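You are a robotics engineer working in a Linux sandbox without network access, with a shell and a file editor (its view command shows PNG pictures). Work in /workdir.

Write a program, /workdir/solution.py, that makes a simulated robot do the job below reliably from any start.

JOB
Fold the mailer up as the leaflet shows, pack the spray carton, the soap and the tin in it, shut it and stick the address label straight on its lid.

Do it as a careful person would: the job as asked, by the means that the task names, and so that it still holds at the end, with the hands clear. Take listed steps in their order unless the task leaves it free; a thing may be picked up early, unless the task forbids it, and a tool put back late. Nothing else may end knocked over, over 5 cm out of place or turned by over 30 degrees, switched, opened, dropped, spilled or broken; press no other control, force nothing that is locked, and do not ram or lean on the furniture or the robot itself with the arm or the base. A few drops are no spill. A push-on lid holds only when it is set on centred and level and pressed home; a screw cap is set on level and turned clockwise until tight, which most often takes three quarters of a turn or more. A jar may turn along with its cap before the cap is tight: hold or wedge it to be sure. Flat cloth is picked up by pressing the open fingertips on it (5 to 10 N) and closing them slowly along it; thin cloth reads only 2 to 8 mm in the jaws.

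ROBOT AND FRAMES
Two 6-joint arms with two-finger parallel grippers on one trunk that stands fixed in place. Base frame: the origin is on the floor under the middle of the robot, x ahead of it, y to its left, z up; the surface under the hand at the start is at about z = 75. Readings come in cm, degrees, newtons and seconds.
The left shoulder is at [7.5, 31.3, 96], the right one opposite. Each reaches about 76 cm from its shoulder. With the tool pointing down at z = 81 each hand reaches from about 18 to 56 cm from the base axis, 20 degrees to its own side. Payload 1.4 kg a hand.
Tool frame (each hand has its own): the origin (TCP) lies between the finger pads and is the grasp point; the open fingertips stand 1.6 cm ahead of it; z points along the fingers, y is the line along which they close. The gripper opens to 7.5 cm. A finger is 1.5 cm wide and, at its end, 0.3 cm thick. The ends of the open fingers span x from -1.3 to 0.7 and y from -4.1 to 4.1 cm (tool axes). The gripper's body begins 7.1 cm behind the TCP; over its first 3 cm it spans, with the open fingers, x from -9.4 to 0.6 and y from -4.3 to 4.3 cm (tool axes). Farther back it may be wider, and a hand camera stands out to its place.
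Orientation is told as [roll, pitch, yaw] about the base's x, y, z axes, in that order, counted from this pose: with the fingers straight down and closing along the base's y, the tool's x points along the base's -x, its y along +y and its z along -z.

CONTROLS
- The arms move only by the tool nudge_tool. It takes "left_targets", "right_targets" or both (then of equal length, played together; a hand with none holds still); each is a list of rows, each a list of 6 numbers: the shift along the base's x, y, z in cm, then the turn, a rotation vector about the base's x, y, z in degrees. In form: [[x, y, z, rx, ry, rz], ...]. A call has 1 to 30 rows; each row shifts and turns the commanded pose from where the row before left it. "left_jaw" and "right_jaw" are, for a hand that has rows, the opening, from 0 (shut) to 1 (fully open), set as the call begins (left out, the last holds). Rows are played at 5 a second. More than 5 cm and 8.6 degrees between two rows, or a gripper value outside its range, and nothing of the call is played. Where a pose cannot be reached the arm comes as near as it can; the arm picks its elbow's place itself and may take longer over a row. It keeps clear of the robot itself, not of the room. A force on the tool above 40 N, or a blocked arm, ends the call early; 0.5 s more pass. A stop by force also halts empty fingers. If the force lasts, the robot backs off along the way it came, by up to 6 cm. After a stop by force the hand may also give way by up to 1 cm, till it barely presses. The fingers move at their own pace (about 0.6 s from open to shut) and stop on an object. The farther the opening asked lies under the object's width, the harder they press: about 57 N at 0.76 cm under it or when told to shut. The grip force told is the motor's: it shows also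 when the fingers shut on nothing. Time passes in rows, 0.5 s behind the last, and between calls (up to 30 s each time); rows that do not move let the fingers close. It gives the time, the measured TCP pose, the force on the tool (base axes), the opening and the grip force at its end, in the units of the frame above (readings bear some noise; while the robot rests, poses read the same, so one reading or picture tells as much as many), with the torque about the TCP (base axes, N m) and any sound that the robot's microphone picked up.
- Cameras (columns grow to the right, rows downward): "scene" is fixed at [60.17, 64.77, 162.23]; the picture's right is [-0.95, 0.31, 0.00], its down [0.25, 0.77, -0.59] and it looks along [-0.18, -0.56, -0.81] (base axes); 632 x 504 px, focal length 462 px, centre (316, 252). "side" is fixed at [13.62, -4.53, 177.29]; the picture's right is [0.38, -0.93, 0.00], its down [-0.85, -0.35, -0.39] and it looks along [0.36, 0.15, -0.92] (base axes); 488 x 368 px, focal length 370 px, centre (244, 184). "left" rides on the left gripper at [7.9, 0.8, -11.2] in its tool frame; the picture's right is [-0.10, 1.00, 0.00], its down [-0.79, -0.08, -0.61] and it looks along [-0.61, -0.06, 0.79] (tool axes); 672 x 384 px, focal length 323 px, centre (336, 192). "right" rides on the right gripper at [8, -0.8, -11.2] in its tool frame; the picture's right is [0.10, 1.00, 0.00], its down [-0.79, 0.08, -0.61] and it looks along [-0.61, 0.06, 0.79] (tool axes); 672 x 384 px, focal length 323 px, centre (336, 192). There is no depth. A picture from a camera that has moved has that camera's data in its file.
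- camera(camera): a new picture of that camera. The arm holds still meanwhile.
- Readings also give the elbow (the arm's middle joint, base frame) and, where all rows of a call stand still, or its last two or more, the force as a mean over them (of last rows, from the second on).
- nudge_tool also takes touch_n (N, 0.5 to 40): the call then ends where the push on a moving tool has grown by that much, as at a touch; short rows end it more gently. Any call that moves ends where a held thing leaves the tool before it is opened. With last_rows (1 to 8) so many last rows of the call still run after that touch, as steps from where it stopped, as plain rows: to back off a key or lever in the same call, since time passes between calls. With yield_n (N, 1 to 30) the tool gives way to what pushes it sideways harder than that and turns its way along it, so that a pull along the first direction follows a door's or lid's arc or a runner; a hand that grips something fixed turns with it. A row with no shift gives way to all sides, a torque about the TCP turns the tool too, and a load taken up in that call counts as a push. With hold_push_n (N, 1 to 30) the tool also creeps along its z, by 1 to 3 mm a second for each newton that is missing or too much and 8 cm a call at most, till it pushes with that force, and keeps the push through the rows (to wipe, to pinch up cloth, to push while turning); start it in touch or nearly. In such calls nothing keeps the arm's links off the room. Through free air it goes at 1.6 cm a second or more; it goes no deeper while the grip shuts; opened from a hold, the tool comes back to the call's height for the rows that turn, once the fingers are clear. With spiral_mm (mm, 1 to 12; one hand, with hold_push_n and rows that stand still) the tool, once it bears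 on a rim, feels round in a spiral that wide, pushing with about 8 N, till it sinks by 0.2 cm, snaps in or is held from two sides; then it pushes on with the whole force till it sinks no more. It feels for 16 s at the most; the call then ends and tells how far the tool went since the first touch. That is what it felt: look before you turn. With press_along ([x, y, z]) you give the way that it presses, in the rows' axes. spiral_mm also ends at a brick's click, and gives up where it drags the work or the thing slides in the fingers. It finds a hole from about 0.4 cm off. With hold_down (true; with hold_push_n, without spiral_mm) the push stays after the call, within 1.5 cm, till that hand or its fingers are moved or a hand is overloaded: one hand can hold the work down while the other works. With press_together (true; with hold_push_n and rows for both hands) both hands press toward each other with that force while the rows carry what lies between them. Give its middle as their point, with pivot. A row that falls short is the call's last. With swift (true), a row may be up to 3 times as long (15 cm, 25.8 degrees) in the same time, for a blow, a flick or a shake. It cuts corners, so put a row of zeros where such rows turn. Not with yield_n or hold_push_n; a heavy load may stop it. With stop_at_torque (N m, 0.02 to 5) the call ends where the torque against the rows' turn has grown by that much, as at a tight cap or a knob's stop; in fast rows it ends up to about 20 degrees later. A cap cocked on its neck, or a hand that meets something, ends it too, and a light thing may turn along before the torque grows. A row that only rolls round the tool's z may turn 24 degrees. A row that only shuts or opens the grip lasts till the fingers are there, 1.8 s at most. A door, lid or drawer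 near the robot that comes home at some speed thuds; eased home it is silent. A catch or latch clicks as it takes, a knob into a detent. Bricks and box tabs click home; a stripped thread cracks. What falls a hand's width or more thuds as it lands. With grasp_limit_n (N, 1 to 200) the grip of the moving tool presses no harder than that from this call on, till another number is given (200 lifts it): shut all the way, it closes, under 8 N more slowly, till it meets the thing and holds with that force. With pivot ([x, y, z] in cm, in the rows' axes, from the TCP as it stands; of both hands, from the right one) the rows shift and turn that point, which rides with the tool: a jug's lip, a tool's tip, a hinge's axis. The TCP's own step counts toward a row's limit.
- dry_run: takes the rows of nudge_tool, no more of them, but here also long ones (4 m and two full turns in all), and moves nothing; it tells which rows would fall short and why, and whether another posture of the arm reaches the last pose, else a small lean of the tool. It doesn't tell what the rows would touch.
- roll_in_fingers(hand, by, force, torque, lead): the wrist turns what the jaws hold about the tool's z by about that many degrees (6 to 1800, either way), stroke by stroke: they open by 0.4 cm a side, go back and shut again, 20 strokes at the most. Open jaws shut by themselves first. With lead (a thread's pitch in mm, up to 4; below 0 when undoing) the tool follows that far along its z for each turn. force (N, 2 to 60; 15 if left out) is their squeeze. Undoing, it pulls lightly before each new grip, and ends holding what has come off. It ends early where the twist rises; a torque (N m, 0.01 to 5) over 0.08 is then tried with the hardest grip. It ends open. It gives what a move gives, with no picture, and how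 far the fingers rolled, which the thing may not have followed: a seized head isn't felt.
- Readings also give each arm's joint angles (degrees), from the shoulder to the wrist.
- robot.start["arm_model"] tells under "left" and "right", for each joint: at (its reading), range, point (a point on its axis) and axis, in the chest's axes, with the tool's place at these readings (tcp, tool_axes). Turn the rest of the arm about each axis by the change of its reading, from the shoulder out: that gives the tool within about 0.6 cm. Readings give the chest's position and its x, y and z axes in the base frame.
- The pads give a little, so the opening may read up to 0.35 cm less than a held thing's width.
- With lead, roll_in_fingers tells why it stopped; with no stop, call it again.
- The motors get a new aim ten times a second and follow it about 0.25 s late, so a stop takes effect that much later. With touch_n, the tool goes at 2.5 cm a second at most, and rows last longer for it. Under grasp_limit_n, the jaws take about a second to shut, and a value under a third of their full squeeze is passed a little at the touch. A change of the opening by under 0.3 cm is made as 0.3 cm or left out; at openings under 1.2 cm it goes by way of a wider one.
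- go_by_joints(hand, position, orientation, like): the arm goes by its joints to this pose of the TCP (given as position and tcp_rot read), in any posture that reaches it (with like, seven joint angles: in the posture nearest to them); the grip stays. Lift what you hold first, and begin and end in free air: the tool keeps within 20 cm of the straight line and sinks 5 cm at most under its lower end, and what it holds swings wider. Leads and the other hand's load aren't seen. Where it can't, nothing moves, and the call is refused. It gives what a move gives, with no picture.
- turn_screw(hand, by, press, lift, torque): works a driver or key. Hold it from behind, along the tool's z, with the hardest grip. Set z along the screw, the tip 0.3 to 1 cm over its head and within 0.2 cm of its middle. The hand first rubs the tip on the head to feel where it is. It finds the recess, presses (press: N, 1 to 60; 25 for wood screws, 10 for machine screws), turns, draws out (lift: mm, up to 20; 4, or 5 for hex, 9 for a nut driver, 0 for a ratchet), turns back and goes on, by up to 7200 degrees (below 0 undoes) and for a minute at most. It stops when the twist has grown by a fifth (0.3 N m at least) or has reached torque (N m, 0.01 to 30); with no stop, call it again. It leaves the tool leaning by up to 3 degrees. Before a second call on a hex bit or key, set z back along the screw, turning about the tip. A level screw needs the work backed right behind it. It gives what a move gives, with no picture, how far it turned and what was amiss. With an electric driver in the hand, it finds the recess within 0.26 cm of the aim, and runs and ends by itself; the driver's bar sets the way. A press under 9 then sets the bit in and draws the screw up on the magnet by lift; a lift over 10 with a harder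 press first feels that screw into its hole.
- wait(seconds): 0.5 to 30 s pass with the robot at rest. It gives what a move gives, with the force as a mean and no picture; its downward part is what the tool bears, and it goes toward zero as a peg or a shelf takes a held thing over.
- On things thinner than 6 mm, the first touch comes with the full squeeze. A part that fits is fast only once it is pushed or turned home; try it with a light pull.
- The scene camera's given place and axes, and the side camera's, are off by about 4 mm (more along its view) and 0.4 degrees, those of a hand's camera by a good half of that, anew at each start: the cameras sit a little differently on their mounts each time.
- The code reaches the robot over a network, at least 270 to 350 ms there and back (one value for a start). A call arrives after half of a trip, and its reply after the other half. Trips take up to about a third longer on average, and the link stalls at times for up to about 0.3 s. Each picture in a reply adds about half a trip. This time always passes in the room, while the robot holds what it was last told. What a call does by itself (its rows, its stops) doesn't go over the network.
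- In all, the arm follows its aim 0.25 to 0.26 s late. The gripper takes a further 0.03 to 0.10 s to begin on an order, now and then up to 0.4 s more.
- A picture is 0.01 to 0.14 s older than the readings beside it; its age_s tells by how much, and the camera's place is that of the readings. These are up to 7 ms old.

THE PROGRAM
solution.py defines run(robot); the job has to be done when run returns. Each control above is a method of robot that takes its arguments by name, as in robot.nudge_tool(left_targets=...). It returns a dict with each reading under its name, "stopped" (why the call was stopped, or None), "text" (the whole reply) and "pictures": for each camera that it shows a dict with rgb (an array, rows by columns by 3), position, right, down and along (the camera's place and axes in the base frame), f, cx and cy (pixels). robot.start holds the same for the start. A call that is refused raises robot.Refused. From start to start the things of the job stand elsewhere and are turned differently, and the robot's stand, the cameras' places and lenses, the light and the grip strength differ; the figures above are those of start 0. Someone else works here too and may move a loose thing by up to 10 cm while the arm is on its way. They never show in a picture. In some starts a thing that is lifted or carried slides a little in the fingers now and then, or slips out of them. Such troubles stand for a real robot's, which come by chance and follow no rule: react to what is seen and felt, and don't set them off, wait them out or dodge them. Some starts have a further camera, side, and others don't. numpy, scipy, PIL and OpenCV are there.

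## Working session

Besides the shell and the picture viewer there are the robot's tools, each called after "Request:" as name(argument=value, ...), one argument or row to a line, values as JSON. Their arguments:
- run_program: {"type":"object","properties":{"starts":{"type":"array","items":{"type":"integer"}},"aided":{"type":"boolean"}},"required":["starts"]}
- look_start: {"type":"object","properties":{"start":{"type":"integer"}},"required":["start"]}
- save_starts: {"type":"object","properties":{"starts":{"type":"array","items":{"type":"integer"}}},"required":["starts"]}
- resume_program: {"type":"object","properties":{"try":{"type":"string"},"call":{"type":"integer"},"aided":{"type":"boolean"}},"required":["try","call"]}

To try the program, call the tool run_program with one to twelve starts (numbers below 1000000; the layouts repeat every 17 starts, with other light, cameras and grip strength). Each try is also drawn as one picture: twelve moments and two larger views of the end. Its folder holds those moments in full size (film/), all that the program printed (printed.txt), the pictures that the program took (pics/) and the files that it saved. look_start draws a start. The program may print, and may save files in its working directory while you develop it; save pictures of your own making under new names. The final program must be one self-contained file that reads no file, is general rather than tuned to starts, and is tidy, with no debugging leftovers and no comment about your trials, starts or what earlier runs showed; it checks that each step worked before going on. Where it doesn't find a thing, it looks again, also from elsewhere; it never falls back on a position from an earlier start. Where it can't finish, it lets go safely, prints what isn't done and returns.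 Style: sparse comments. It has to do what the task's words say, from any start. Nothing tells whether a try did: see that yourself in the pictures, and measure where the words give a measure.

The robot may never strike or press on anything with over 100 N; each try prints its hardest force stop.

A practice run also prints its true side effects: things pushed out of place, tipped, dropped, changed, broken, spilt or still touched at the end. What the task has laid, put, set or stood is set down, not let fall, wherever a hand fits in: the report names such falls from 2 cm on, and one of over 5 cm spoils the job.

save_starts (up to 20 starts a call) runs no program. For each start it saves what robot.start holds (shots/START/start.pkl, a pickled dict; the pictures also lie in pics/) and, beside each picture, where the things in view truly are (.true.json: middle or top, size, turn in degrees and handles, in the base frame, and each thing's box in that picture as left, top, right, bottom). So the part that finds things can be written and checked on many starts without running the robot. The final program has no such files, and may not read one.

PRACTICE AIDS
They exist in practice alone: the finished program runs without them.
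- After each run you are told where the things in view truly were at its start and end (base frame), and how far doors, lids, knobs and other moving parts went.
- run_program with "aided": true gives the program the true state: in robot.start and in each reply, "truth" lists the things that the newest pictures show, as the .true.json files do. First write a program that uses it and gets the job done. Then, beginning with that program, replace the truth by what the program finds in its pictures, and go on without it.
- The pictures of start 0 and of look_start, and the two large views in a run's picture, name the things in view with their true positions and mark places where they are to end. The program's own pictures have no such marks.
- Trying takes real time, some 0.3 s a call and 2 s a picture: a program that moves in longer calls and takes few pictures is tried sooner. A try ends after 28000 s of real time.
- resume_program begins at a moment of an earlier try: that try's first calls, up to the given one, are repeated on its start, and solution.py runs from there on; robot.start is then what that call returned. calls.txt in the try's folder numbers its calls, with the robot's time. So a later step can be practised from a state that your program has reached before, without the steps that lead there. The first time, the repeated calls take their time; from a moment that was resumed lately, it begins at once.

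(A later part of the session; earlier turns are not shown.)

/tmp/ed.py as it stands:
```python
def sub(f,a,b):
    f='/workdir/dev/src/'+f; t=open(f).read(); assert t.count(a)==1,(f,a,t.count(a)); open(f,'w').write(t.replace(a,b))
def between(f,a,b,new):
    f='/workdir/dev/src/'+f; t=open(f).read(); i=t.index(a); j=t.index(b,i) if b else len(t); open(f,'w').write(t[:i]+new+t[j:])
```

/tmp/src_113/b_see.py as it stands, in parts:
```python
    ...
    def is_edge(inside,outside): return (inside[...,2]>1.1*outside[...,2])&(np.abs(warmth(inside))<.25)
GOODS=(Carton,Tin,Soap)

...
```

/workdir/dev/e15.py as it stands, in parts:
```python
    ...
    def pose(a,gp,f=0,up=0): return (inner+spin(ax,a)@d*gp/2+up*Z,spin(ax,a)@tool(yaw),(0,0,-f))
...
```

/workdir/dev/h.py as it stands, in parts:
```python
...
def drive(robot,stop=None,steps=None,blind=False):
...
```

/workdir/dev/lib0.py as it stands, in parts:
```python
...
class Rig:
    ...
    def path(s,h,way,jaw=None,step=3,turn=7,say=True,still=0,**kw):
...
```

Request:
run_program(
  starts=[147,141,146,135],
  aided=false,
)

```text
start 147: the program ran to its end; ended at 1038 s after 597 calls; force stops 0; side effects: none; picture: runs/114_start147/film.png
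truly, at the start (base frame, cm): mailer middle [29.4, 13.2, 75.1], turned -113.0 degrees; spray carton middle [47.5, 42.4, 75.9], turned -138.0 degrees; mailer inside top [29.7, 13.1, 75.3], turned -113.0 degrees; soap middle [23.1, -21.0, 75.8], turned -171.0 degrees; tin middle [49.0, 27.4, 75.8], turned -150.0 degrees; address label middle [37.8, -31.2, 82.5], turned -90.0 degrees; mailer right wall top middle [22.6, -2.4, 75.1], turned to 0.0 degrees (shut 90.0, open 0.0); mailer right outer wall middle [24.1, 1.0, 75.1], turned to -0.0 degrees (shut 90.0, open 0.0); mailer right inner wall middle [21.1, -5.8, 75.1], turned to 0.0 degrees (shut 90.0, open 0.0); mailer right back ear middle [32.8, -1.3, 75.1], turned to 0.0 degrees (shut 90.0, open 0.0); mailer left front ear middle [25.9, 27.8, 75.1], turned to -0.0 degrees (shut 90.0, open 0.0); mailer left outer wall middle [34.7, 25.4, 75.1], turned to -0.0 degrees (shut 90.0, open 0.0); mailer left wall top middle [36.2, 28.9, 75.1], turned to 0.0 degrees (shut 90.0, open 0.0); mailer left inner wall middle [37.7, 32.3, 75.1], turned to 0.0 degrees (shut 90.0, open 0.0); mailer right front ear middle [16.4, 5.8, 75.1], turned to -0.0 degrees (shut 90.0, open 0.0); mailer right lid wing middle [41.4, -4.3, 75.1], turned to 0.0 degrees (shut 90.0, open 0.0)
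truly, at the end (base frame, cm): address label middle [41.0, -0.4, 82.0], turned -91.0 degrees; mailer right wall top middle [40.9, -8.3, 82.1], turned to 87.8 degrees (shut 90.0, open 0.0); mailer left wall top middle [41.1, 10.8, 82.1], turned to 88.3 degrees (shut 90.0, open 0.0); label feeder middle [42.1, -31.2, 78.7], turned -90.0 degrees; mailer left front ear middle [38.0, 10.8, 78.5], turned to 89.6 degrees (shut 90.0, open 0.0); mailer right outer wall middle [40.9, -8.6, 78.6], turned to 89.6 degrees (shut 90.0, open 0.0); mailer left outer wall middle [41.1, 11.1, 78.6], turned to 89.6 degrees (shut 90.0, open 0.0); mailer right lid wing middle [41.1, -7.5, 79.3], turned to 89.2 degrees (shut 90.0, open 0.0); mailer right inner wall middle [40.9, -7.9, 78.7], turned to 91.6 degrees (shut 90.0, open 0.0); mailer left lid wing middle [41.3, 10.0, 79.3], turned to 89.2 degrees (shut 90.0, open 0.0); mailer left inner wall middle [41.1, 10.4, 78.7], turned to 91.1 degrees (shut 90.0, open 0.0); mailer lid middle [41.1, 1.2, 81.8], turned to 91.5 degrees (shut 90.0, open 0.0); mailer front wall middle [35.3, 1.3, 78.6], turned to 89.4 degrees (shut 90.0, open 0.0); mailer tuck flap middle [35.6, 1.3, 78.5], turned to 88.1 degrees (shut 90.0, open 0.0); mailer back wall middle [46.6, 1.2, 78.6], turned to 90.9 degrees (shut 90.0, open 0.0); mailer leaflet middle [74.5, 4.0, 88.3], turned -90.0 degrees
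truly, parts that move: mailer right wall top turns from 90 (shut) to 0 (open) degrees: 0 at the start, 0 to 95.5 on the way, 87.8 at the end; mailer right outer wall turns from 90 (shut) to 0 (open) degrees: -0 at the start, -0.2 to 90.7 on the way, 89.6 at the end; mailer right inner wall turns from 90 (shut) to 0 (open) degrees: 0 at the start, 0 to 110.7 on the way, 91.6 at the end; mailer right back ear turns from 90 (shut) to 0 (open) degrees: 0 at the start, -0.1 to 172 on the way, 89.5 at the end; mailer left front ear turns from 90 (shut) to 0 (open) degrees: -0 at the start, -1.7 to 172 on the way, 89.6 at the end; mailer left outer wall turns from 90 (shut) to 0 (open) degrees: -0 at the start, -0.1 to 90.7 on the way, 89.6 at the end; mailer left wall top turns from 90 (shut) to 0 (open) degrees: 0 at the start, 0 to 98.6 on the way, 88.3 at the end; mailer left inner wall turns from 90 (shut) to 0 (open) degrees: 0 at the start, 0 to 110.9 on the way, 91.1 at the end
The mailer is folded, packed, shut and labelled.

start 141: the program ran to its end; ended at 1041 s after 581 calls; force stops 0; side effects: none; picture: runs/114_start141/film.png
truly, at the start (base frame, cm): mailer middle [28.8, 15.5, 75.1], turned -114.0 degrees; spray carton middle [38.8, 46.6, 75.9], turned -67.0 degrees; mailer inside top [29.2, 15.3, 75.3], turned -114.0 degrees; soap middle [27.2, -19.9, 75.8], turned -86.0 degrees; tin middle [48.7, 30.7, 75.8], turned 78.0 degrees; address label middle [35.7, -27.0, 82.5], turned -96.0 degrees; mailer left wall top middle [35.8, 31.0, 75.1], turned to 0.0 degrees (shut 90.0, open 0.0); mailer right back ear middle [32.0, 0.8, 75.1], turned to 0.0 degrees (shut 90.0, open 0.0); mailer right wall top middle [21.7, -0.1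, 75.1], turned to 0.0 degrees (shut 90.0, open 0.0); mailer left inner wall middle [37.4, 34.4, 75.1], turned to 0.0 degrees (shut 90.0, open 0.0); mailer left outer wall middle [34.3, 27.6, 75.1], turned to -0.0 degrees (shut 90.0, open 0.0); mailer right outer wall middle [23.3, 3.3, 75.1], turned to -0.0 degrees (shut 90.0, open 0.0); mailer left front ear middle [25.6, 30.1, 75.1], turned to -0.0 degrees (shut 90.0, open 0.0); mailer right inner wall middle [20.2, -3.5, 75.1], turned to 0.0 degrees (shut 90.0, open 0.0); mailer right lid wing middle [40.6, -2.2, 75.1], turned to 0.0 degrees (shut 90.0, open 0.0); mailer left back ear middle [41.9, 22.7, 75.1], turned to 0.0 degrees (shut 90.0, open 0.0)
truly, at the end (base frame, cm): address label middle [40.6, -0.7, 82.0], turned -91.0 degrees; label feeder middle [40.0, -27.4, 78.7], turned -96.0 degrees; mailer right wall top middle [40.5, -8.7, 82.1], turned to 83.8 degrees (shut 90.0, open 0.0); mailer left wall top middle [40.7, 10.3, 82.1], turned to 87.6 degrees (shut 90.0, open 0.0); mailer right front ear middle [37.3, -8.7, 78.5], turned to 89.5 degrees (shut 90.0, open 0.0); mailer right outer wall middle [40.5, -9.1, 78.6], turned to 89.6 degrees (shut 90.0, open 0.0); mailer left outer wall middle [40.7, 10.6, 78.6], turned to 89.6 degrees (shut 90.0, open 0.0); mailer right lid wing middle [40.6, -8.0, 79.3], turned to 89.2 degrees (shut 90.0, open 0.0); mailer right inner wall middle [40.5, -8.4, 78.7], turned to 95.6 degrees (shut 90.0, open 0.0); mailer left lid wing middle [40.8, 9.5, 79.3], turned to 89.2 degrees (shut 90.0, open 0.0); mailer left inner wall middle [40.7, 9.9, 78.7], turned to 91.8 degrees (shut 90.0, open 0.0); mailer lid middle [40.6, 0.8, 81.8], turned to 91.4 degrees (shut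 90.0, open 0.0); mailer front wall middle [34.9, 0.8, 78.6], turned to 89.4 degrees (shut 90.0, open 0.0); mailer tuck flap middle [35.2, 0.8, 78.5], turned to 88.2 degrees (shut 90.0, open 0.0); mailer back wall middle [46.1, 0.7, 78.6], turned to 91.0 degrees (shut 90.0, open 0.0); mailer leaflet middle [75.0, 7.8, 88.3], turned -90.0 degrees
truly, parts that move: mailer left wall top turns from 90 (shut) to 0 (open) degrees: 0 at the start, 0 to 97.5 on the way, 87.6 at the end; mailer right back ear turns from 90 (shut) to 0 (open) degrees: 0 at the start, -0.1 to 172 on the way, 89.5 at the end; mailer right wall top turns from 90 (shut) to 0 (open) degrees: 0 at the start, 0 to 89.3 on the way, 83.8 at the end; mailer left inner wall turns from 90 (shut) to 0 (open) degrees: 0 at the start, 0 to 108.6 on the way, 91.8 at the end; mailer left outer wall turns from 90 (shut) to 0 (open) degrees: -0 at the start, -0.1 to 90.5 on the way, 89.6 at the end; mailer right outer wall turns from 90 (shut) to 0 (open) degrees: -0 at the start, -0.2 to 90.7 on the way, 89.6 at the end; mailer left front ear turns from 90 (shut) to 0 (open) degrees: -0 at the start, -1.4 to 172 on the way, 89.7 at the end; mailer right inner wall turns from 90 (shut) to 0 (open) degrees: 0 at the start, 0 to 112 on the way, 95.6 at the end
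The mailer is folded, packed, shut and labelled.

start 146: the program ran to its end; ended at 1036 s after 597 calls; force stops 0; side effects: none; picture: runs/114_start146/film.png
truly, at the start (base frame, cm): mailer middle [29.0, 2.5, 75.1], turned -112.0 degrees; spray carton middle [53.5, 31.6, 75.9], turned 167.0 degrees; mailer inside top [29.3, 2.4, 75.3], turned -112.0 degrees; soap middle [21.7, -29.3, 75.8], turned 73.0 degrees; tin middle [26.9, 31.8, 75.8], turned 62.0 degrees; address label middle [36.8, -28.7, 82.5], turned -71.0 degrees; mailer right back ear middle [32.7, -12.0, 75.1], turned to 0.0 degrees (shut 90.0, open 0.0); mailer left outer wall middle [34.0, 14.8, 75.1], turned to -0.0 degrees (shut 90.0, open 0.0); mailer left front ear middle [25.2, 17.0, 75.1], turned to -0.0 degrees (shut 90.0, open 0.0); mailer left wall top middle [35.4, 18.4, 75.1], turned to 0.0 degrees (shut 90.0, open 0.0); mailer right outer wall middle [23.9, -9.8, 75.1], turned to -0.0 degrees (shut 90.0, open 0.0); mailer left inner wall middle [36.8, 21.8, 75.1], turned to 0.0 degrees (shut 90.0, open 0.0); mailer back wall middle [37.4, -0.9, 75.1], turned to -0.0 degrees (shut 90.0, open 0.0); mailer right wall top middle [22.5, -13.3, 75.1], turned to 0.0 degrees (shut 90.0, open 0.0); mailer right lid wing middle [41.4, -14.7, 75.1], turned to 0.0 degrees (shut 90.0, open 0.0); mailer left back ear middle [41.8, 10.3, 75.1], turned to 0.0 degrees (shut 90.0, open 0.0)
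truly, at the end (base frame, cm): address label middle [40.5, -1.1, 82.0], turned -91.0 degrees; label feeder middle [40.9, -27.3, 78.7], turned -71.0 degrees; mailer right wall top middle [40.5, -9.0, 82.1], turned to 87.9 degrees (shut 90.0, open 0.0); mailer left wall top middle [40.7, 10.1, 82.1], turned to 89.0 degrees (shut 90.0, open 0.0); mailer right outer wall middle [40.5, -9.3, 78.6], turned to 89.6 degrees (shut 90.0, open 0.0); mailer left outer wall middle [40.7, 10.4, 78.6], turned to 89.6 degrees (shut 90.0, open 0.0); mailer right lid wing middle [40.7, -8.2, 79.3], turned to 89.2 degrees (shut 90.0, open 0.0); mailer right inner wall middle [40.5, -8.6, 78.7], turned to 91.5 degrees (shut 90.0, open 0.0); mailer left lid wing middle [40.8, 9.3, 79.3], turned to 89.2 degrees (shut 90.0, open 0.0); mailer left inner wall middle [40.7, 9.7, 78.7], turned to 90.4 degrees (shut 90.0, open 0.0); mailer lid middle [40.6, 0.6, 81.8], turned to 91.4 degrees (shut 90.0, open 0.0); mailer front wall middle [34.9, 0.6, 78.6], turned to 89.4 degrees (shut 90.0, open 0.0); mailer tuck flap middle [35.2, 0.6, 78.5], turned to 88.2 degrees (shut 90.0, open 0.0); mailer back wall middle [46.2, 0.5, 78.6], turned to 91.0 degrees (shut 90.0, open 0.0); mailer leaflet middle [74.9, 14.1, 88.3], turned -89.0 degrees
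truly, parts that move: mailer right back ear turns from 90 (shut) to 0 (open) degrees: 0 at the start, -0.1 to 172 on the way, 89.5 at the end; mailer left outer wall turns from 90 (shut) to 0 (open) degrees: -0 at the start, -0 to 90.7 on the way, 89.6 at the end; mailer left front ear turns from 90 (shut) to 0 (open) degrees: -0 at the start, -1.4 to 172 on the way, 89.5 at the end; mailer left wall top turns from 90 (shut) to 0 (open) degrees: 0 at the start, 0 to 97.6 on the way, 89 at the end; mailer right outer wall turns from 90 (shut) to 0 (open) degrees: -0 at the start, -0 to 90.7 on the way, 89.6 at the end; mailer left inner wall turns from 90 (shut) to 0 (open) degrees: 0 at the start, 0 to 102.5 on the way, 90.4 at the end; mailer back wall turns from 90 (shut) to 0 (open) degrees: -0 at the start, -0 to 92.4 on the way, 91 at the end; mailer right wall top turns from 90 (shut) to 0 (open) degrees: 0 at the start, 0 to 93.9 on the way, 87.9 at the end
The mailer is folded, packed, shut and labelled.

start 135: the program ran to its end; ended at 988 s after 570 calls; force stops 0; side effects: none; picture: runs/114_start135/film.png
truly, at the start (base frame, cm): mailer middle [36.9, 9.1, 75.1], turned -91.0 degrees; spray carton middle [30.1, 49.3, 75.9], turned 126.0 degrees; mailer inside top [37.3, 9.0, 75.3], turned -91.0 degrees; soap middle [45.5, -19.0, 75.8], turned -72.0 degrees; tin middle [46.0, 37.8, 75.8], turned 163.0 degrees; address label middle [56.8, -15.0, 82.5], turned -106.0 degrees; mailer left front ear middle [28.1, 21.1, 75.1], turned to -0.0 degrees (shut 90.0, open 0.0); mailer left outer wall middle [37.0, 22.4, 75.1], turned to -0.0 degrees (shut 90.0, open 0.0); mailer left wall top middle [37.1, 26.1, 75.1], turned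 to 0.0 degrees (shut 90.0, open 0.0); mailer left inner wall middle [37.1, 29.9, 75.1], turned to 0.0 degrees (shut 90.0, open 0.0); mailer left back ear middle [46.0, 21.0, 75.1], turned to 0.0 degrees (shut 90.0, open 0.0); mailer front wall middle [27.9, 9.1, 75.1], turned to 0.0 degrees (shut 90.0, open 0.0); mailer back wall middle [46.0, 9.0, 75.1], turned to -0.0 degrees (shut 90.0, open 0.0); mailer left lid wing middle [55.1, 20.1, 75.1], turned to 0.0 degrees (shut 90.0, open 0.0); mailer right front ear middle [27.9, -2.9, 75.1], turned to -0.0 degrees (shut 90.0, open 0.0); mailer lid middle [55.0, 8.9, 75.1], turned to -0.0 degrees (shut 90.0, open 0.0)
truly, at the end (base frame, cm): address label middle [41.4, -1.2, 82.0], turned -91.0 degrees; mailer left wall top middle [41.2, 10.5, 82.1], turned to 87.6 degrees (shut 90.0, open 0.0); mailer right wall top middle [40.8, -8.6, 82.1], turned to 87.0 degrees (shut 90.0, open 0.0); mailer left front ear middle [38.0, 10.5, 78.5], turned to 89.6 degrees (shut 90.0, open 0.0); mailer right front ear middle [37.6, -8.5, 78.5], turned to 89.5 degrees (shut 90.0, open 0.0); mailer left outer wall middle [41.2, 10.8, 78.6], turned to 89.6 degrees (shut 90.0, open 0.0); mailer right outer wall middle [40.7, -8.9, 78.6], turned to 89.6 degrees (shut 90.0, open 0.0); mailer left lid wing middle [41.3, 9.7, 79.3], turned to 89.2 degrees (shut 90.0, open 0.0); mailer right lid wing middle [40.9, -7.8, 79.3], turned to 89.2 degrees (shut 90.0, open 0.0); mailer left inner wall middle [41.2, 10.1, 78.7], turned to 91.8 degrees (shut 90.0, open 0.0); mailer right inner wall middle [40.8, -8.2, 78.7], turned to 92.4 degrees (shut 90.0, open 0.0); mailer lid middle [41.0, 0.9, 81.8], turned to 91.4 degrees (shut 90.0,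 open 0.0); mailer front wall middle [35.3, 1.1, 78.6], turned to 89.3 degrees (shut 90.0, open 0.0); mailer tuck flap middle [35.6, 1.1, 78.5], turned to 88.3 degrees (shut 90.0, open 0.0); mailer back wall middle [46.6, 0.8, 78.6], turned to 91.0 degrees (shut 90.0, open 0.0); label feeder middle [60.9, -16.2, 78.7], turned -106.0 degrees
truly, parts that move: mailer left front ear turns from 90 (shut) to 0 (open) degrees: -0 at the start, -2.1 to 172 on the way, 89.6 at the end; mailer left outer wall turns from 90 (shut) to 0 (open) degrees: -0 at the start, -0 to 90.6 on the way, 89.6 at the end; mailer left wall top turns from 90 (shut) to 0 (open) degrees: 0 at the start, 0 to 95.6 on the way, 87.6 at the end; mailer left inner wall turns from 90 (shut) to 0 (open) degrees: 0 at the start, 0 to 109.7 on the way, 91.8 at the end; mailer left back ear turns from 90 (shut) to 0 (open) degrees: 0 at the start, 0 to 172 on the way, 89.5 at the end; mailer front wall turns from 90 (shut) to 0 (open) degrees: 0 at the start, 0 to 135.5 on the way, 89.3 at the end; mailer back wall turns from 90 (shut) to 0 (open) degrees: -0 at the start, -0 to 92.4 on the way, 91 at the end; mailer left lid wing turns from 90 (shut) to 0 (open) degrees: 0 at the start, -0.8 to 163.2 on the way, 89.2 at the end
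The mailer is folded, packed, shut and labelled.
```

View /workdir/runs/114_start147/film.png

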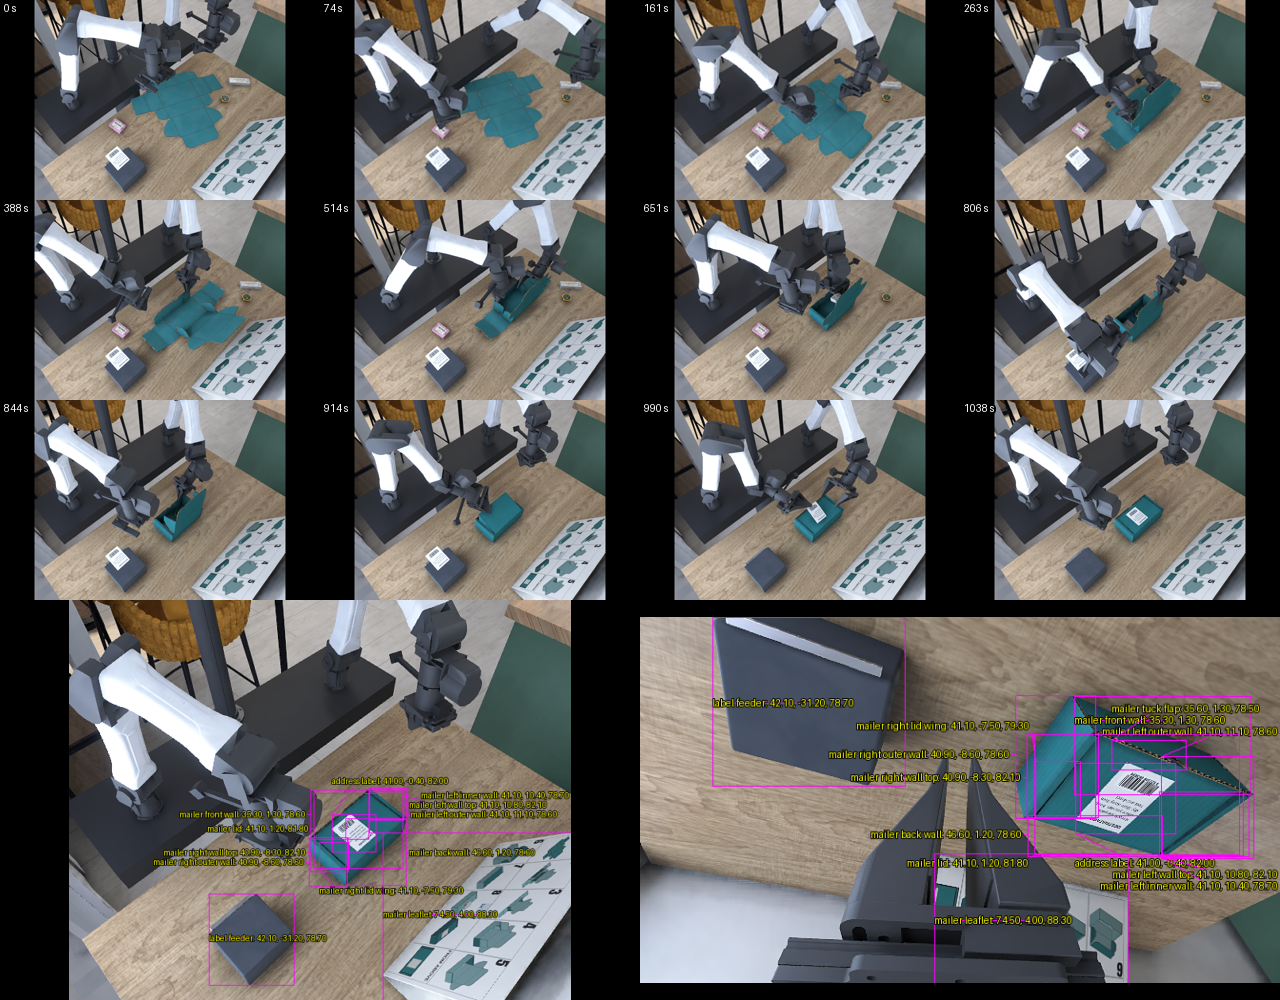

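```bash
cd /workdir; cat dev/src/e_pack.py dev/src/f_shut.py dev/src/d_move.py
```

```text
# For each of the goods: its place in the box, the hand's lean along it, and the hand's turn as it lets go.
STOWAGE={Carton:(vec(2.3,2.6,1.3),10,tool(-90,21,-10)),Tin:(vec(-1.8,2.6,.75),20,tool(0,20)),Soap:(vec(-.3,-5.5,1.25),26,tool(0,26,-13))}

class Packer(Folder):
    """Lays the goods in the open box."""
    def grasp(s,thing):
        """The pose across a thing that comes closest to the lean it is stowed with and leaves the hand room."""
        h,kind=HAND[thing.side],type(thing); p=thing.origin()+.45*Z; out=heading(p-vec(6,30*thing.side,0)); blocks=s.obstacles(kind)
        yaws=out+vec(0,-35,35,-70,70) if kind is Tin else thing['yaw']+vec(0,180)
        options=[(.04*less+.05*extra+.003*abs(wrap(yaw-out)+20*(kind is Carton)),spin(rz(out)@Y,-extra)@rz(yaw)@tool(0,STOWAGE[kind][1]-less))
                 for yaw in yaws for less in (0,8,16) for extra in (0,6,12,18)]
        best=(-9,)
        for cost,R in sorted(options,key=lambda option:option[0]):
            if 1.5-cost<best[0]: break
            room=s.rooms(h,[(at,R) for at in (p,p+5*Z,overlook(p,R)+TABLE*Z)],7.5,blocks).min()
            best=max(best,(room-cost-3*(room<.1),R),key=lambda option:option[0])
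        return p-TABLE*Z,best[1]
    def holds(s,kind): return abs(s.gap(HAND[kind.side])-kind.size[1])<.7
    def pick(s,kind):
        h=HAND[kind.side]; thing=s.approach(kind,s.grasp,7.5); p,R=s.grasp(thing)
        s.go(h,(p+2.5*Z,R),p,step=1.2); s.grip(h,0,20); s.go(h,p+3.3*Z,step=1.2); s.adopt(s.mailer); s.carrier=h
        return s.holds(kind)
    def stow(s,kind):
        h,side=HAND[kind.side],kind.side; p,_,R=STOWAGE[kind]; over=s.world(vec(p[0]-1,p[1],11.5)); s.emptied_at=None
        ways=[[s.world(vec(-2,v*side,z)) for z in (3.8,11.5)] for v in (20,25)]
        ways+=[[s.world(vec(7,28*side,3.8))]+ways[0]]+[way+[s.world(vec(-3,16*side,12))] for way in s.roundabout(h,over)]
        s.travel(h,over,s.axes@R,kind.size[1],s.obstacles(kind),ways,kind.size[0]/2)
        if not s.holds(kind): return False
        s.locate(); s.go(h,(p+vec(-.3,0,7),R),p+2*Z,step=2,free=True); s.go(h,p-.2*Z,step=.5,still=1); held=s.holds(kind)
        s.grip(h,kind.size[1]+.7); s.go(h,p+3*Z,p+vec(-.5,0,9),vec(-3,p[1]+3*side,13),step=2)
        return held
    def fell_in(s,kind):
        """Tell whether a thing that has slipped out of the fingers lies in the box."""
        h=HAND[kind.side]; area=Plan.around(s.origin,9)
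        if s.emptied_at is not None and max(np.abs(s.emptied_at[:2])-(9,13))>0: return False
        for packed in set(GOODS)-set(s.things): area&=~Plan.around(s.world(STOWAGE[packed][0]),packed.size[0]/3+1)
        s.hover(h,s.aim(h)[0]*[1,1,0]+13*Z,(vec(-4,12*kind.side,13),tool(0,15)),(vec(-2,2*kind.side,11),tool(0,25)),jaw=7.5)
        return Plan(s.look(h,*s.fixed),kind.size[2]+.3).spot(kind,[area],TEAL)[0][1]>.55
    def pack(s,kind):
        s.swept,s.nearest=zone(s.origin,((-9,12,17),)),33
        for slack in (2,2,.5,.5,0):
            s.slide(kind,slack); packed=s.pick(kind) and (s.stow(kind) or s.fell_in(kind))
            s.carrier=None
            if packed: del s.things[kind]
            s.park(kind.side)
            if packed: return
            s.find(kind,s.look(*s.fixed,HAND[kind.side]),s.things[kind])
        raise Failed(f'the {kind.name} could not be packed')
def on_lid(lid,tuck,along,v,off=.2):
    """A point off the outside of the lid (along below 0) or of its tuck flap, counted from the crease between them."""
    corner=vec(5.64,v,7.04)+spin(Y,-lid)@Z*10.97
    return corner+spin(Y,-lid-(tuck if along>0 else 0))@vec(off,0,along)

class Closer(Packer):
    """Folds the lid's flaps and shuts it."""
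    def hold_lid(s,side):
        h=HAND[side]; R=tool(-90*side,0,-52*side); p=vec(5.64,3.4*side,16.8)
        s.hover(h,(vec(3,20*side,19),R),vec(5.64,11*side,19.5),jaw=5); s.go(h,vec(5.64,6*side,18.7),p,step=1.5,free=True)
        if not s.pinch(h): return False
        s.bear_down(h,6); return True
    def leave_lid(s,side):
        h=HAND[side]; s.go(h,s.aim(h)); s.grip(h,4.7); s.go(h,vec(5.64,6*side,18.7),vec(5.64,11*side,19.5),vec(7,19*side,19))
    def fold_wing(s,side):
        """Sweep a wing round with one finger and squeeze it toward the lid, which the other hand holds."""
        h,other=HAND[side],HAND[-side]; R=tool(-90*side,0,-55*side); r=4.2
        def finger(angle,gap=4.7,share=1,radius=r):
            Q=rz(side*angle); force=Q@X*-share*torque(max(angle,0),10)/radius*vec(angle<90,1,0)
            return vec(5.64,8.7*side,13.6)+Q@vec(.2,radius*side,0)+X*gap/2,R,force
        s.hover(h,finger(-12,radius=10),finger(-20),jaw=4.7)
        s.go(h,*[finger(a) for a in (0,20,40,60,80,100,115)],step=.8,still=1,brace=other)
        for a in (138,163):
            gap=r*sind(a)-.2*cosd(a)+.15; s.go(h,finger(a,gap),jaw=gap,step=.6,still=1,brace=other)
        s.go(h,finger(163,7.5,0)[0]-X*(7.5-gap),jaw=7.5,step=1,brace=other,still=1)
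        s.go(h,s.aim(h)[0]+9*side*Y,vec(3,18*side,18)); s.mailer.pose['wing',side]=87
    def fold_wings(s):
        for side in SIDES:
            if not s.hold_lid(-side): return False
            if side<0: s.leave_lid(side)
            s.locate(); s.fold_wing(side); s.locate()
        s.leave_lid(1); s.park(); mailer=s.locate({('wing',side):(0,87,105) for side in SIDES})
        return min(mailer['wing',side] for side in SIDES)>70
    def crease_tuck(s):
        """Pinch the tuck flap and turn it down, bending the lid back, while the other hand holds the front wall."""
        h,other='right','left'; spot=vec(-5.64,5.5,5.6)
        def pinch(lid,tuck,share=1,back=0):
            R=tool(90,lid+tuck,40); force=(torque(tuck,16.6)+torque(-lid,17.4))/11*share
            return on_lid(lid,tuck,4.5,-2,0)-R[:,2]*back,R,spin(Y,-lid)@X*force
        s.hover(other,(vec(-5,17,15),tool(-90,0,-45)),spot+vec(0,2,5),jaw=4); s.go(other,spot,step=1.5,free=True)
        if not s.pinch(other): return False
        s.bear_down(other,8); mailer=s.locate(); lid,tuck=(mailer['lid'],mailer['tuck']) if mailer['tuck']>15 else (0,0)
        s.hover(h,(vec(3,-17,22),pinch(0,15)[1]),pinch(lid,tuck+4,0,6),jaw=4.5); s.go(h,pinch(lid,tuck,0),step=1.5)
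        if not s.pinch(h): return False
        s.go(h,*[pinch(0,a) for a in np.linspace(tuck,70,8)[1:]],turn=5,still=1,brace=other)
        for a in (15,30,45): s.go(h,pinch(7-a,71+a),pinch(-a,78+a),step=.7,still=1,brace=other)
        s.wait(15)
        s.go(h,*[pinch(*step) for step in ((-32,108,.6),(-18,92,.3),(-5,76,0),(5,71,-.2))],step=.8,turn=5,still=1,brace=other)
        s.grip(h,3); s.go(h,pinch(3,71,0,4),(vec(-3,-6,24),tool(90,35,25)))
        s.go(other,s.aim(other)); s.grip(other,3.5); s.go(other,spot+vec(0,1,4),vec(-5,17,13)); s.park(1)
        return s.locate({'lid':(-30,-12,12),'tuck':(0,74,96)})['tuck']>50
    def shut(s):
        """Lower the lid with the tuck flap drawn in by the right hand, then press it home with the left."""
        h,other,v='right','left',-4
        def finger(lid,tuck,gap,du=0,down=0):
            R=tool(90,du,35); force=spin(Y,-lid)@X*-torque(lid+12,17.4)/7*(gap<5)-down*Z
            return on_lid(lid,tuck,4.2,v)-R[:,1]*gap/2,R,force
        def above(du,gap,off):
            R=tool(90,du,35); return on_lid(66,0,-3.5,v,off)+R[:,1]*gap/2,R
        def pressing(lid,force=0,off=.2): return on_lid(lid,0,-3,6,off),tool(-90,0,-35),spin(Y,-lid)@X*-force
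        def onward(lid): return min(max(lid,s.mailer['lid']+(lid+8)/3),66)
        p,R,_=finger(s.mailer['lid'],s.mailer['tuck'],5.6,5); s.hover(h,(p+2.5*Z,R),p+Z,jaw=5.6)
        for lid,tuck,down in ((-5,82,1),(3,92,2),(12,103,3)): s.go(h,finger(onward(lid),tuck,5.6,max(onward(lid)-25,0),down),step=.7,still=1)
        s.go(h,finger(onward(22),120,4.4,max(onward(22)-25,0),1),jaw=4.4,step=.6,still=1)
        s.go(h,*[finger(lid,120,4.4,lid-25,1) for lid in map(onward,(30,40,50,57,66))],step=.6,turn=3,still=1)
        s.locate({'lid':68,'tuck':112},[other])
        s.hover(other,pressing(66,0,5),pressing(66,0,1.5),jaw=0); s.go(other,pressing(68,3),step=.5,still=1)
        s.go(h,above(5,5,.7),jaw=5,turn=4,still=1); s.go(h,above(0,6,5),(vec(-3,-20,15),tool(70,0,35)),jaw=6)
        for lid,force in ((77,4),(86,5),(90,10),(90,18)): s.go(other,pressing(lid,force),step=.5,still=1)
        s.wait(15); s.go(other,pressing(90),pressing(90,0,6))
        s.mailer.pose['tuck']=88; s.park()
        return s.locate({'lid':(18,90,90)})['lid']>82
# What the work sweeps through, as (least u, greatest u, greatest |v|), at the height of the goods and of the feeder.
FLAT_LOW,FLAT_HIGH=((-13,30,15),(-6,14,24.5),(-2,4,27),(6,11,19)),((-8,10,29),(10,18,23),(18,30,15))
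ROLL_LOW,ROLL_HIGH=((-18,7,19),(-6,6,24.5),(-3,1,28.5)),((-16,4,37),(4,8,25))
WORK_X=41.5
SHUTTING=(41,1)
def overlook(p,R):
    """A place above p from which the hand's camera sees all round it."""
    back=3*(R[:,0]-R[:,2])
    return vec(max(p[0]+back[0],min(p[0],26)),p[1]+back[1],12.5)
def zone(at,spans): return [(np.eye(3),vec(at[0]+(a+b)/2,at[1],TABLE),vec((b-a)/2,v,9)) for a,b,v in spans]

class Arranger(Watcher):
    """Slides the mailer and the goods to where both hands can work on them."""
    def choose_places(s):
        """Choose places for creasing and for rolling the side walls that keep the hands clear of the feeder."""
        feeder=Plan.raster(blocks_of(s.things[Label]),1.5)
        def beside(x,spans,ys): return x,min(ys,key=lambda y:(feeder&Plan.raster(zone((x,y),spans))).sum())
        s.creasing=beside(np.clip(s.foot-30.5,30,max(35.5,s.edge+9)),FLAT_HIGH,range(3,13))
        s.rolling=beside(WORK_X,ROLL_HIGH,range(s.creasing[1],19))
        s.packing=WORK_X,min(s.rolling[1],10); s.swept=zone(s.creasing,FLAT_LOW)+zone(s.packing,ROLL_LOW+((0,12,19),))
        s.swept+=zone((WORK_X,s.creasing[1]),ROLL_LOW[:2])+zone(s.rolling,ROLL_LOW[:2])
        for t in np.linspace(0,1,6): s.swept+=blocks_of(s.dragged(t))
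    def dragged(s,t):
        """The mailer part of the way to where it is creased; it keeps to the left, away from the feeder."""
        x,y=s.creasing[0]-s.mailer['x'],s.creasing[1]-s.mailer['y']
        return s.mailer.posed(dict(x=s.mailer['x']+x*t,y=s.mailer['y']+y*(min(2*t,1) if y>0 else t),yaw=s.mailer['yaw']*(1-t)))
    def berth(s,thing,slack):
        """The nearest place in a straight line at which a thing is out of the way and easy to pick up."""
        others=[b for kind in GOODS if kind is not type(thing) and kind in s.things for b in blocks_of(s.things[kind])]
        feeder=Plan.raster(blocks_of(s.things[Label]),2); x,y=Plan.GRID; here=thing.origin()
        solid=Plan.raster(others)|feeder; reach=np.hypot(x-6,y-30*thing.side); edges=Plan.leeway(thing,1-s.table)
        margin=np.min([Plan.leeway(thing,solid)-3,Plan.leeway(thing,Plan.raster(s.swept))-1,edges-1,51-reach,x-s.nearest,y*thing.side-5],0)
        if margin[tuple(Plan.cell(here))]>-slack: return None
        passage=np.minimum(Plan.leeway(thing,solid|Plan.raster(blocks_of(s.mailer))),edges+1)
        cost=np.hypot(x-here[0],y-here[1])-12*np.minimum(margin,1.5); least=min(passage[tuple(Plan.cell(here))]-.4,.7)
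        for k in cost.argsort(None)[:3000]:
            goal=vec(x.flat[k],y.flat[k],TABLE)
            if passage[tuple(Plan.cell(np.linspace(here,goal,40)).T)].min()>=least: return goal if norm(goal-here)>1.5 else None
    def approach(s,kind,pose,gap):
        """Hover over a thing and measure it anew, till it is found where it was expected."""
        h=HAND[kind.side]; s.frame(0,0,0)
        for _ in range(4):
            was=s.things[kind]; p,R=pose(was); p=s.world(overlook(p,R))
            s.travel(h,p,R,gap,s.obstacles(),s.roundabout(h,p),jaw=gap,grasp_limit_n=200)
            thing=s.find(kind,s.look(h),was)
            if norm(thing.origin()-was.origin())>2: continue
            p,R=pose(thing); s.hover(h,(p+4.5*Z,R)); was,thing=thing,s.find(kind,s.look(h),thing)
            if norm(thing.origin()-was.origin())<1.5: return thing
        raise Failed(f'the {kind.name} would not stay put')
    def slide(s,kind,slack):
        """Slide one of the goods to its berth under the fingertips."""
        h=HAND[kind.side]
        def on_top(at,turn): return vec(*at[:2],kind.size[2]),reaching(kind.side,at,heading(at-vec(6,30*kind.side,0))+turn,4*(at[0]>27))
        def contact(thing):
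            """Where to press on a thing, and the hand's turn that leaves it room."""
            at=thing.origin()+X*np.clip(24-thing['x'],0,1.2); blocks=s.obstacles(kind)
            def room(turn): p,R=on_top(at,turn); return s.rooms(h,[(s.world(p+z*Z),R) for z in (0,5,10)],2,blocks).min()-abs(turn)/200
            return at,max((0,45,-45,75,-75),key=room)
        for _ in range(3):
            if s.berth(s.things[kind],slack) is None: break
            thing=s.approach(kind,lambda thing:on_top(*contact(thing)),2); goal=s.berth(thing,slack); slack=max(slack,.5)
            if goal is None: break
            at,turn=contact(thing); shift=goal-thing.origin(); p,R=on_top(at,turn); push=3*unit(shift)-6*Z
            s.go(h,(p+1.2*Z,R),p,(p,R,-6*Z),step=.8)
            s.go(h,*[(*on_top(at+shift*t,turn),push) for t in (.25,.5,.75,1)],step=1,turn=3,still=1)
            s.go(h,s.aim(h),s.aim(h)[0]+6*Z); s.find(kind,s.look(h),thing.posed(dict(x=goal[0],y=goal[1])))
        s.go(h,s.aim(h)[0]*[1,1,0]+max(s.aim(h)[0][2],13)*Z); s.adopt(s.mailer)
    def clear_table(s):
        s.choose_places(); s.nearest=29
        for _ in range(2):
            for kind in GOODS:
                if s.berth(s.things[kind],.5) is not None: s.slide(kind,0)
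    def drag(s):
        """Slide the flat mailer under two fingertips."""
        def at(side,t,push=0):
            def spot(t): m=s.dragged(t); return m.origin()+m.axes()@vec(u,13*side,.3)
            return s.local(spot(t)),s.axes.T@reaching(side,spot(t),0,3),push*(.55*s.axes.T@unit(spot(t)-spot(t-.01))-Z)
        for attempt in range(7):
            u=8.5 if s.mailer['x']-13*abs(sind(s.mailer['yaw']))<30 else 0
            s.play({HAND[side]:[(at(side,0)[0]+z*Z,at(side,0)[1]) for z in (12,6)] for side in SIDES},jaw=0,step=3.5,turn=8,free=True)
            was=s.origin; s.locate()
            if norm(s.origin-was)>1.5: continue
            if norm(s.origin[:2]-s.creasing)<1.2+.2*attempt and abs(s.mailer['yaw'])<3+.5*attempt: return s.park()
            s.play({HAND[side]:[at(side,0)[0]+1.3*Z,at(side,0),(*at(side,0)[:2],-8*Z)] for side in SIDES},step=.9)
            s.play({HAND[side]:[at(side,t,8) for t in np.linspace(0,1,9)[1:]] for side in SIDES},step=1,turn=3,still=1)
            s.play({HAND[side]:[at(side,1),at(side,1)[0]+4*Z] for side in SIDES}); s.adopt(s.dragged(1))
        raise Failed('the mailer would not slide')
```

```bash
cd /workdir; cat runs/113_start130/solution.py; python3 - <<'E'
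import sys; sys.path.insert(0,'/tmp')
from ed import *
sub('b_see.py',"GOODS=(Carton,Tin,Soap)","GOODS=(Carton,Soap,Tin)")
E
cp runs/113_start130/solution.py /tmp/stub.py; cp /tmp/stub.py solution.py
cat > /tmp/scan.sh <<'E'
#!/bin/bash
for d in /workdir/runs/$1_*; do echo "## $(basename $d) $(grep -c 'no side' $d/o.txt)b | $(grep -E 'L1[67][0-9] .*\| F ' $d/o.txt | sed -E 's/.*\| F //' | tr '\n' ';') | lab $(grep ' label' $d/o.txt | tail -1 | sed -E 's/.*true //; s/array//; s/  */ /g')"; grep -E '!!|let go|EXC' $d/o.txt | grep -v heard | sed -E 's/; the commanded pose.*//; s/  */ /g' | cut -c1-190 | head -${2:-8}; grep '^== ' $d/o.txt | grep -v 'let go\|no side' | sed -E 's/^== (insist )?([a-z_A-Z]+).* call ([0-9]+).*/\2 \3/' | awk '{if(NR>1)printf "%s:%d ",substr(n,1,7),$2-c; n=$1;c=$2}END{print ""}'; done
E
chmod +x /tmp/scan.sh; /tmp/scan.sh 113
```

```text
import sys; sys.path.insert(0,'/workdir/dev'); import h
def run(robot):
    x=[t['centre'][0] for t in robot.start['truth'] if t['name']=='mailer'][0]
    h.drive(robot,blind=not(28.5<x<30 or x>43))
## 113_start119 1b | 92.7/92.4 B 89.7/90.7;89.3/89.0 B 85.5/85.6; | lab (([-0.2, -2.1, 7. ]), -3.0)
survey:19 clear_t:9 drag:19 raise_f:28 raise_f:28 crease_:33 fold_fr:70 bar_wal:47 roll_wa:11 seat_wa:8 unbar:10 roll_wa:11 seat_wa:19 leave_w:8 pack:18 pack:17 pack:17 place_b:15 fold_wi:42 crease_:25 shut:22 take_la:20 stick_l:22 
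## 113_start120 0b | 93.5/92.5 B 86.3/87.1;93.5/92.5 B 81.4/81.3;87.1/86.4 B 85.5/85.4; | lab (([-0., -2., 7.]), -4.0)
survey:20 clear_t:18 drag:22 raise_f:31 raise_f:31 crease_:35 fold_fr:78 bar_wal:65 roll_wa:11 seat_wa:11 unbar:12 roll_wa:11 seat_wa:11 leave_w:9 pack:23 pack:18 pack:18 place_b:17 fold_wi:47 crease_:27 shut:24 take_la:23 stick_l:25 
## 113_start121 1b | 92.4/91.8 B 88.9/89.8;90.4/89.9 B 84.1/84.1;88.8/88.4 B 85.5/85.6; | lab (([ 0.4, -2.1, 7. ]), 0.0)
survey:19 clear_t:18 drag:12 raise_f:28 raise_f:28 crease_:33 fold_fr:70 bar_wal:57 roll_wa:11 seat_wa:8 unbar:10 roll_wa:11 seat_wa:8 leave_w:8 pack:17 pack:17 pack:17 place_b:15 fold_wi:42 crease_:25 shut:22 take_la:17 stick_l:23 
## 113_start122 1b | 93.1/92.5 B 90.0/90.9;93.1/92.5 B 81.6/81.6;88.8/88.4 B 85.6/85.7; | lab (([ 0.2, -2.2, 7. ]), 0.0)
 !! 483 ['stopped in row 18 (right hand): the held thing left the tool
survey:19 clear_t:18 drag:12 raise_f:28 raise_f:28 crease_:33 fold_fr:70 bar_wal:60 roll_wa:11 seat_wa:8 unbar:10 roll_wa:11 seat_wa:11 leave_w:8 pack:18 pack:25 pack:25 place_b:15 fold_wi:42 crease_:25 shut:23 take_la:18 stick_l:22 
## 113_start125 1b | 88.2/87.7 B 89.5/90.6;88.4/87.8 B 86.4/87.1; | lab (([-0.2, -1.4, 7. ]), 2.0)
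survey:19 clear_t:27 drag:19 raise_f:28 raise_f:28 crease_:33 fold_fr:70 bar_wal:47 roll_wa:11 seat_wa:11 unbar:10 roll_wa:11 seat_wa:11 leave_w:8 pack:21 pack:17 pack:25 place_b:15 fold_wi:42 crease_:25 shut:22 take_la:21 stick_l:22 
## 113_start126 1b | 87.1/86.7 B 89.6/90.3;89.2/88.7 B 87.0/87.8; | lab (([ 0.3, -2. , 7. ]), -3.0)
survey:19 clear_t:31 drag:12 raise_f:28 raise_f:28 crease_:33 fold_fr:70 bar_wal:51 roll_wa:11 seat_wa:19 unbar:10 roll_wa:11 seat_wa:11 leave_w:8 pack:17 pack:17 pack:25 place_b:15 fold_wi:42 crease_:25 shut:22 take_la:17 stick_l:22 
## 113_start130 0b | 93.6/92.5 B 84.7/85.9;93.2/92.5 B 81.4/81.8;90.0/88.5 B 84.8/85.8;93.1/92.5 B 67.7/68.9; | lab 
== let go call 332 | front=51 @46.9,19.0,17
== let go call 397 | front=35 lbear=84 rbear=81 @44.8,13.6,-9
== let go call 460 | back=69 front=67 lbear=91 lid=-2 rbear=89 @40.6,14.1,-1
== EXC call 469 Failed('bar_walls did not work in three tries') ['insist:106'] | @40.6,14.1,-1
survey:20 clear_t:35 drag:14 raise_f:31 raise_f:31 crease_:35 fold_fr:78 bar_wal:225 
## 113_start132 0b | 93.1/92.5 B 87.6/88.7;93.0/92.5 B 81.7/81.8;86.8/86.4 B 85.8/85.8; | lab (([ 0.1, -2.1, 7. ]), 0.0)
survey:20 clear_t:27 drag:27 raise_f:31 raise_f:31 crease_:35 fold_fr:78 bar_wal:67 roll_wa:11 seat_wa:8 unbar:12 roll_wa:11 seat_wa:11 leave_w:9 pack:19 pack:18 pack:18 place_b:17 fold_wi:47 crease_:27 shut:24 take_la:20 stick_l:24 
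```

```bash
cd /workdir; cat > /tmp/stub.py <<'E'
import sys; sys.path.insert(0,'/workdir/dev'); import h
def run(robot):
    h.drive(robot,blind=int(robot.start['pictures']['scene']['rgb'].sum())%2==0)
E
cp /tmp/stub.py solution.py
```

```text
(no output)
```

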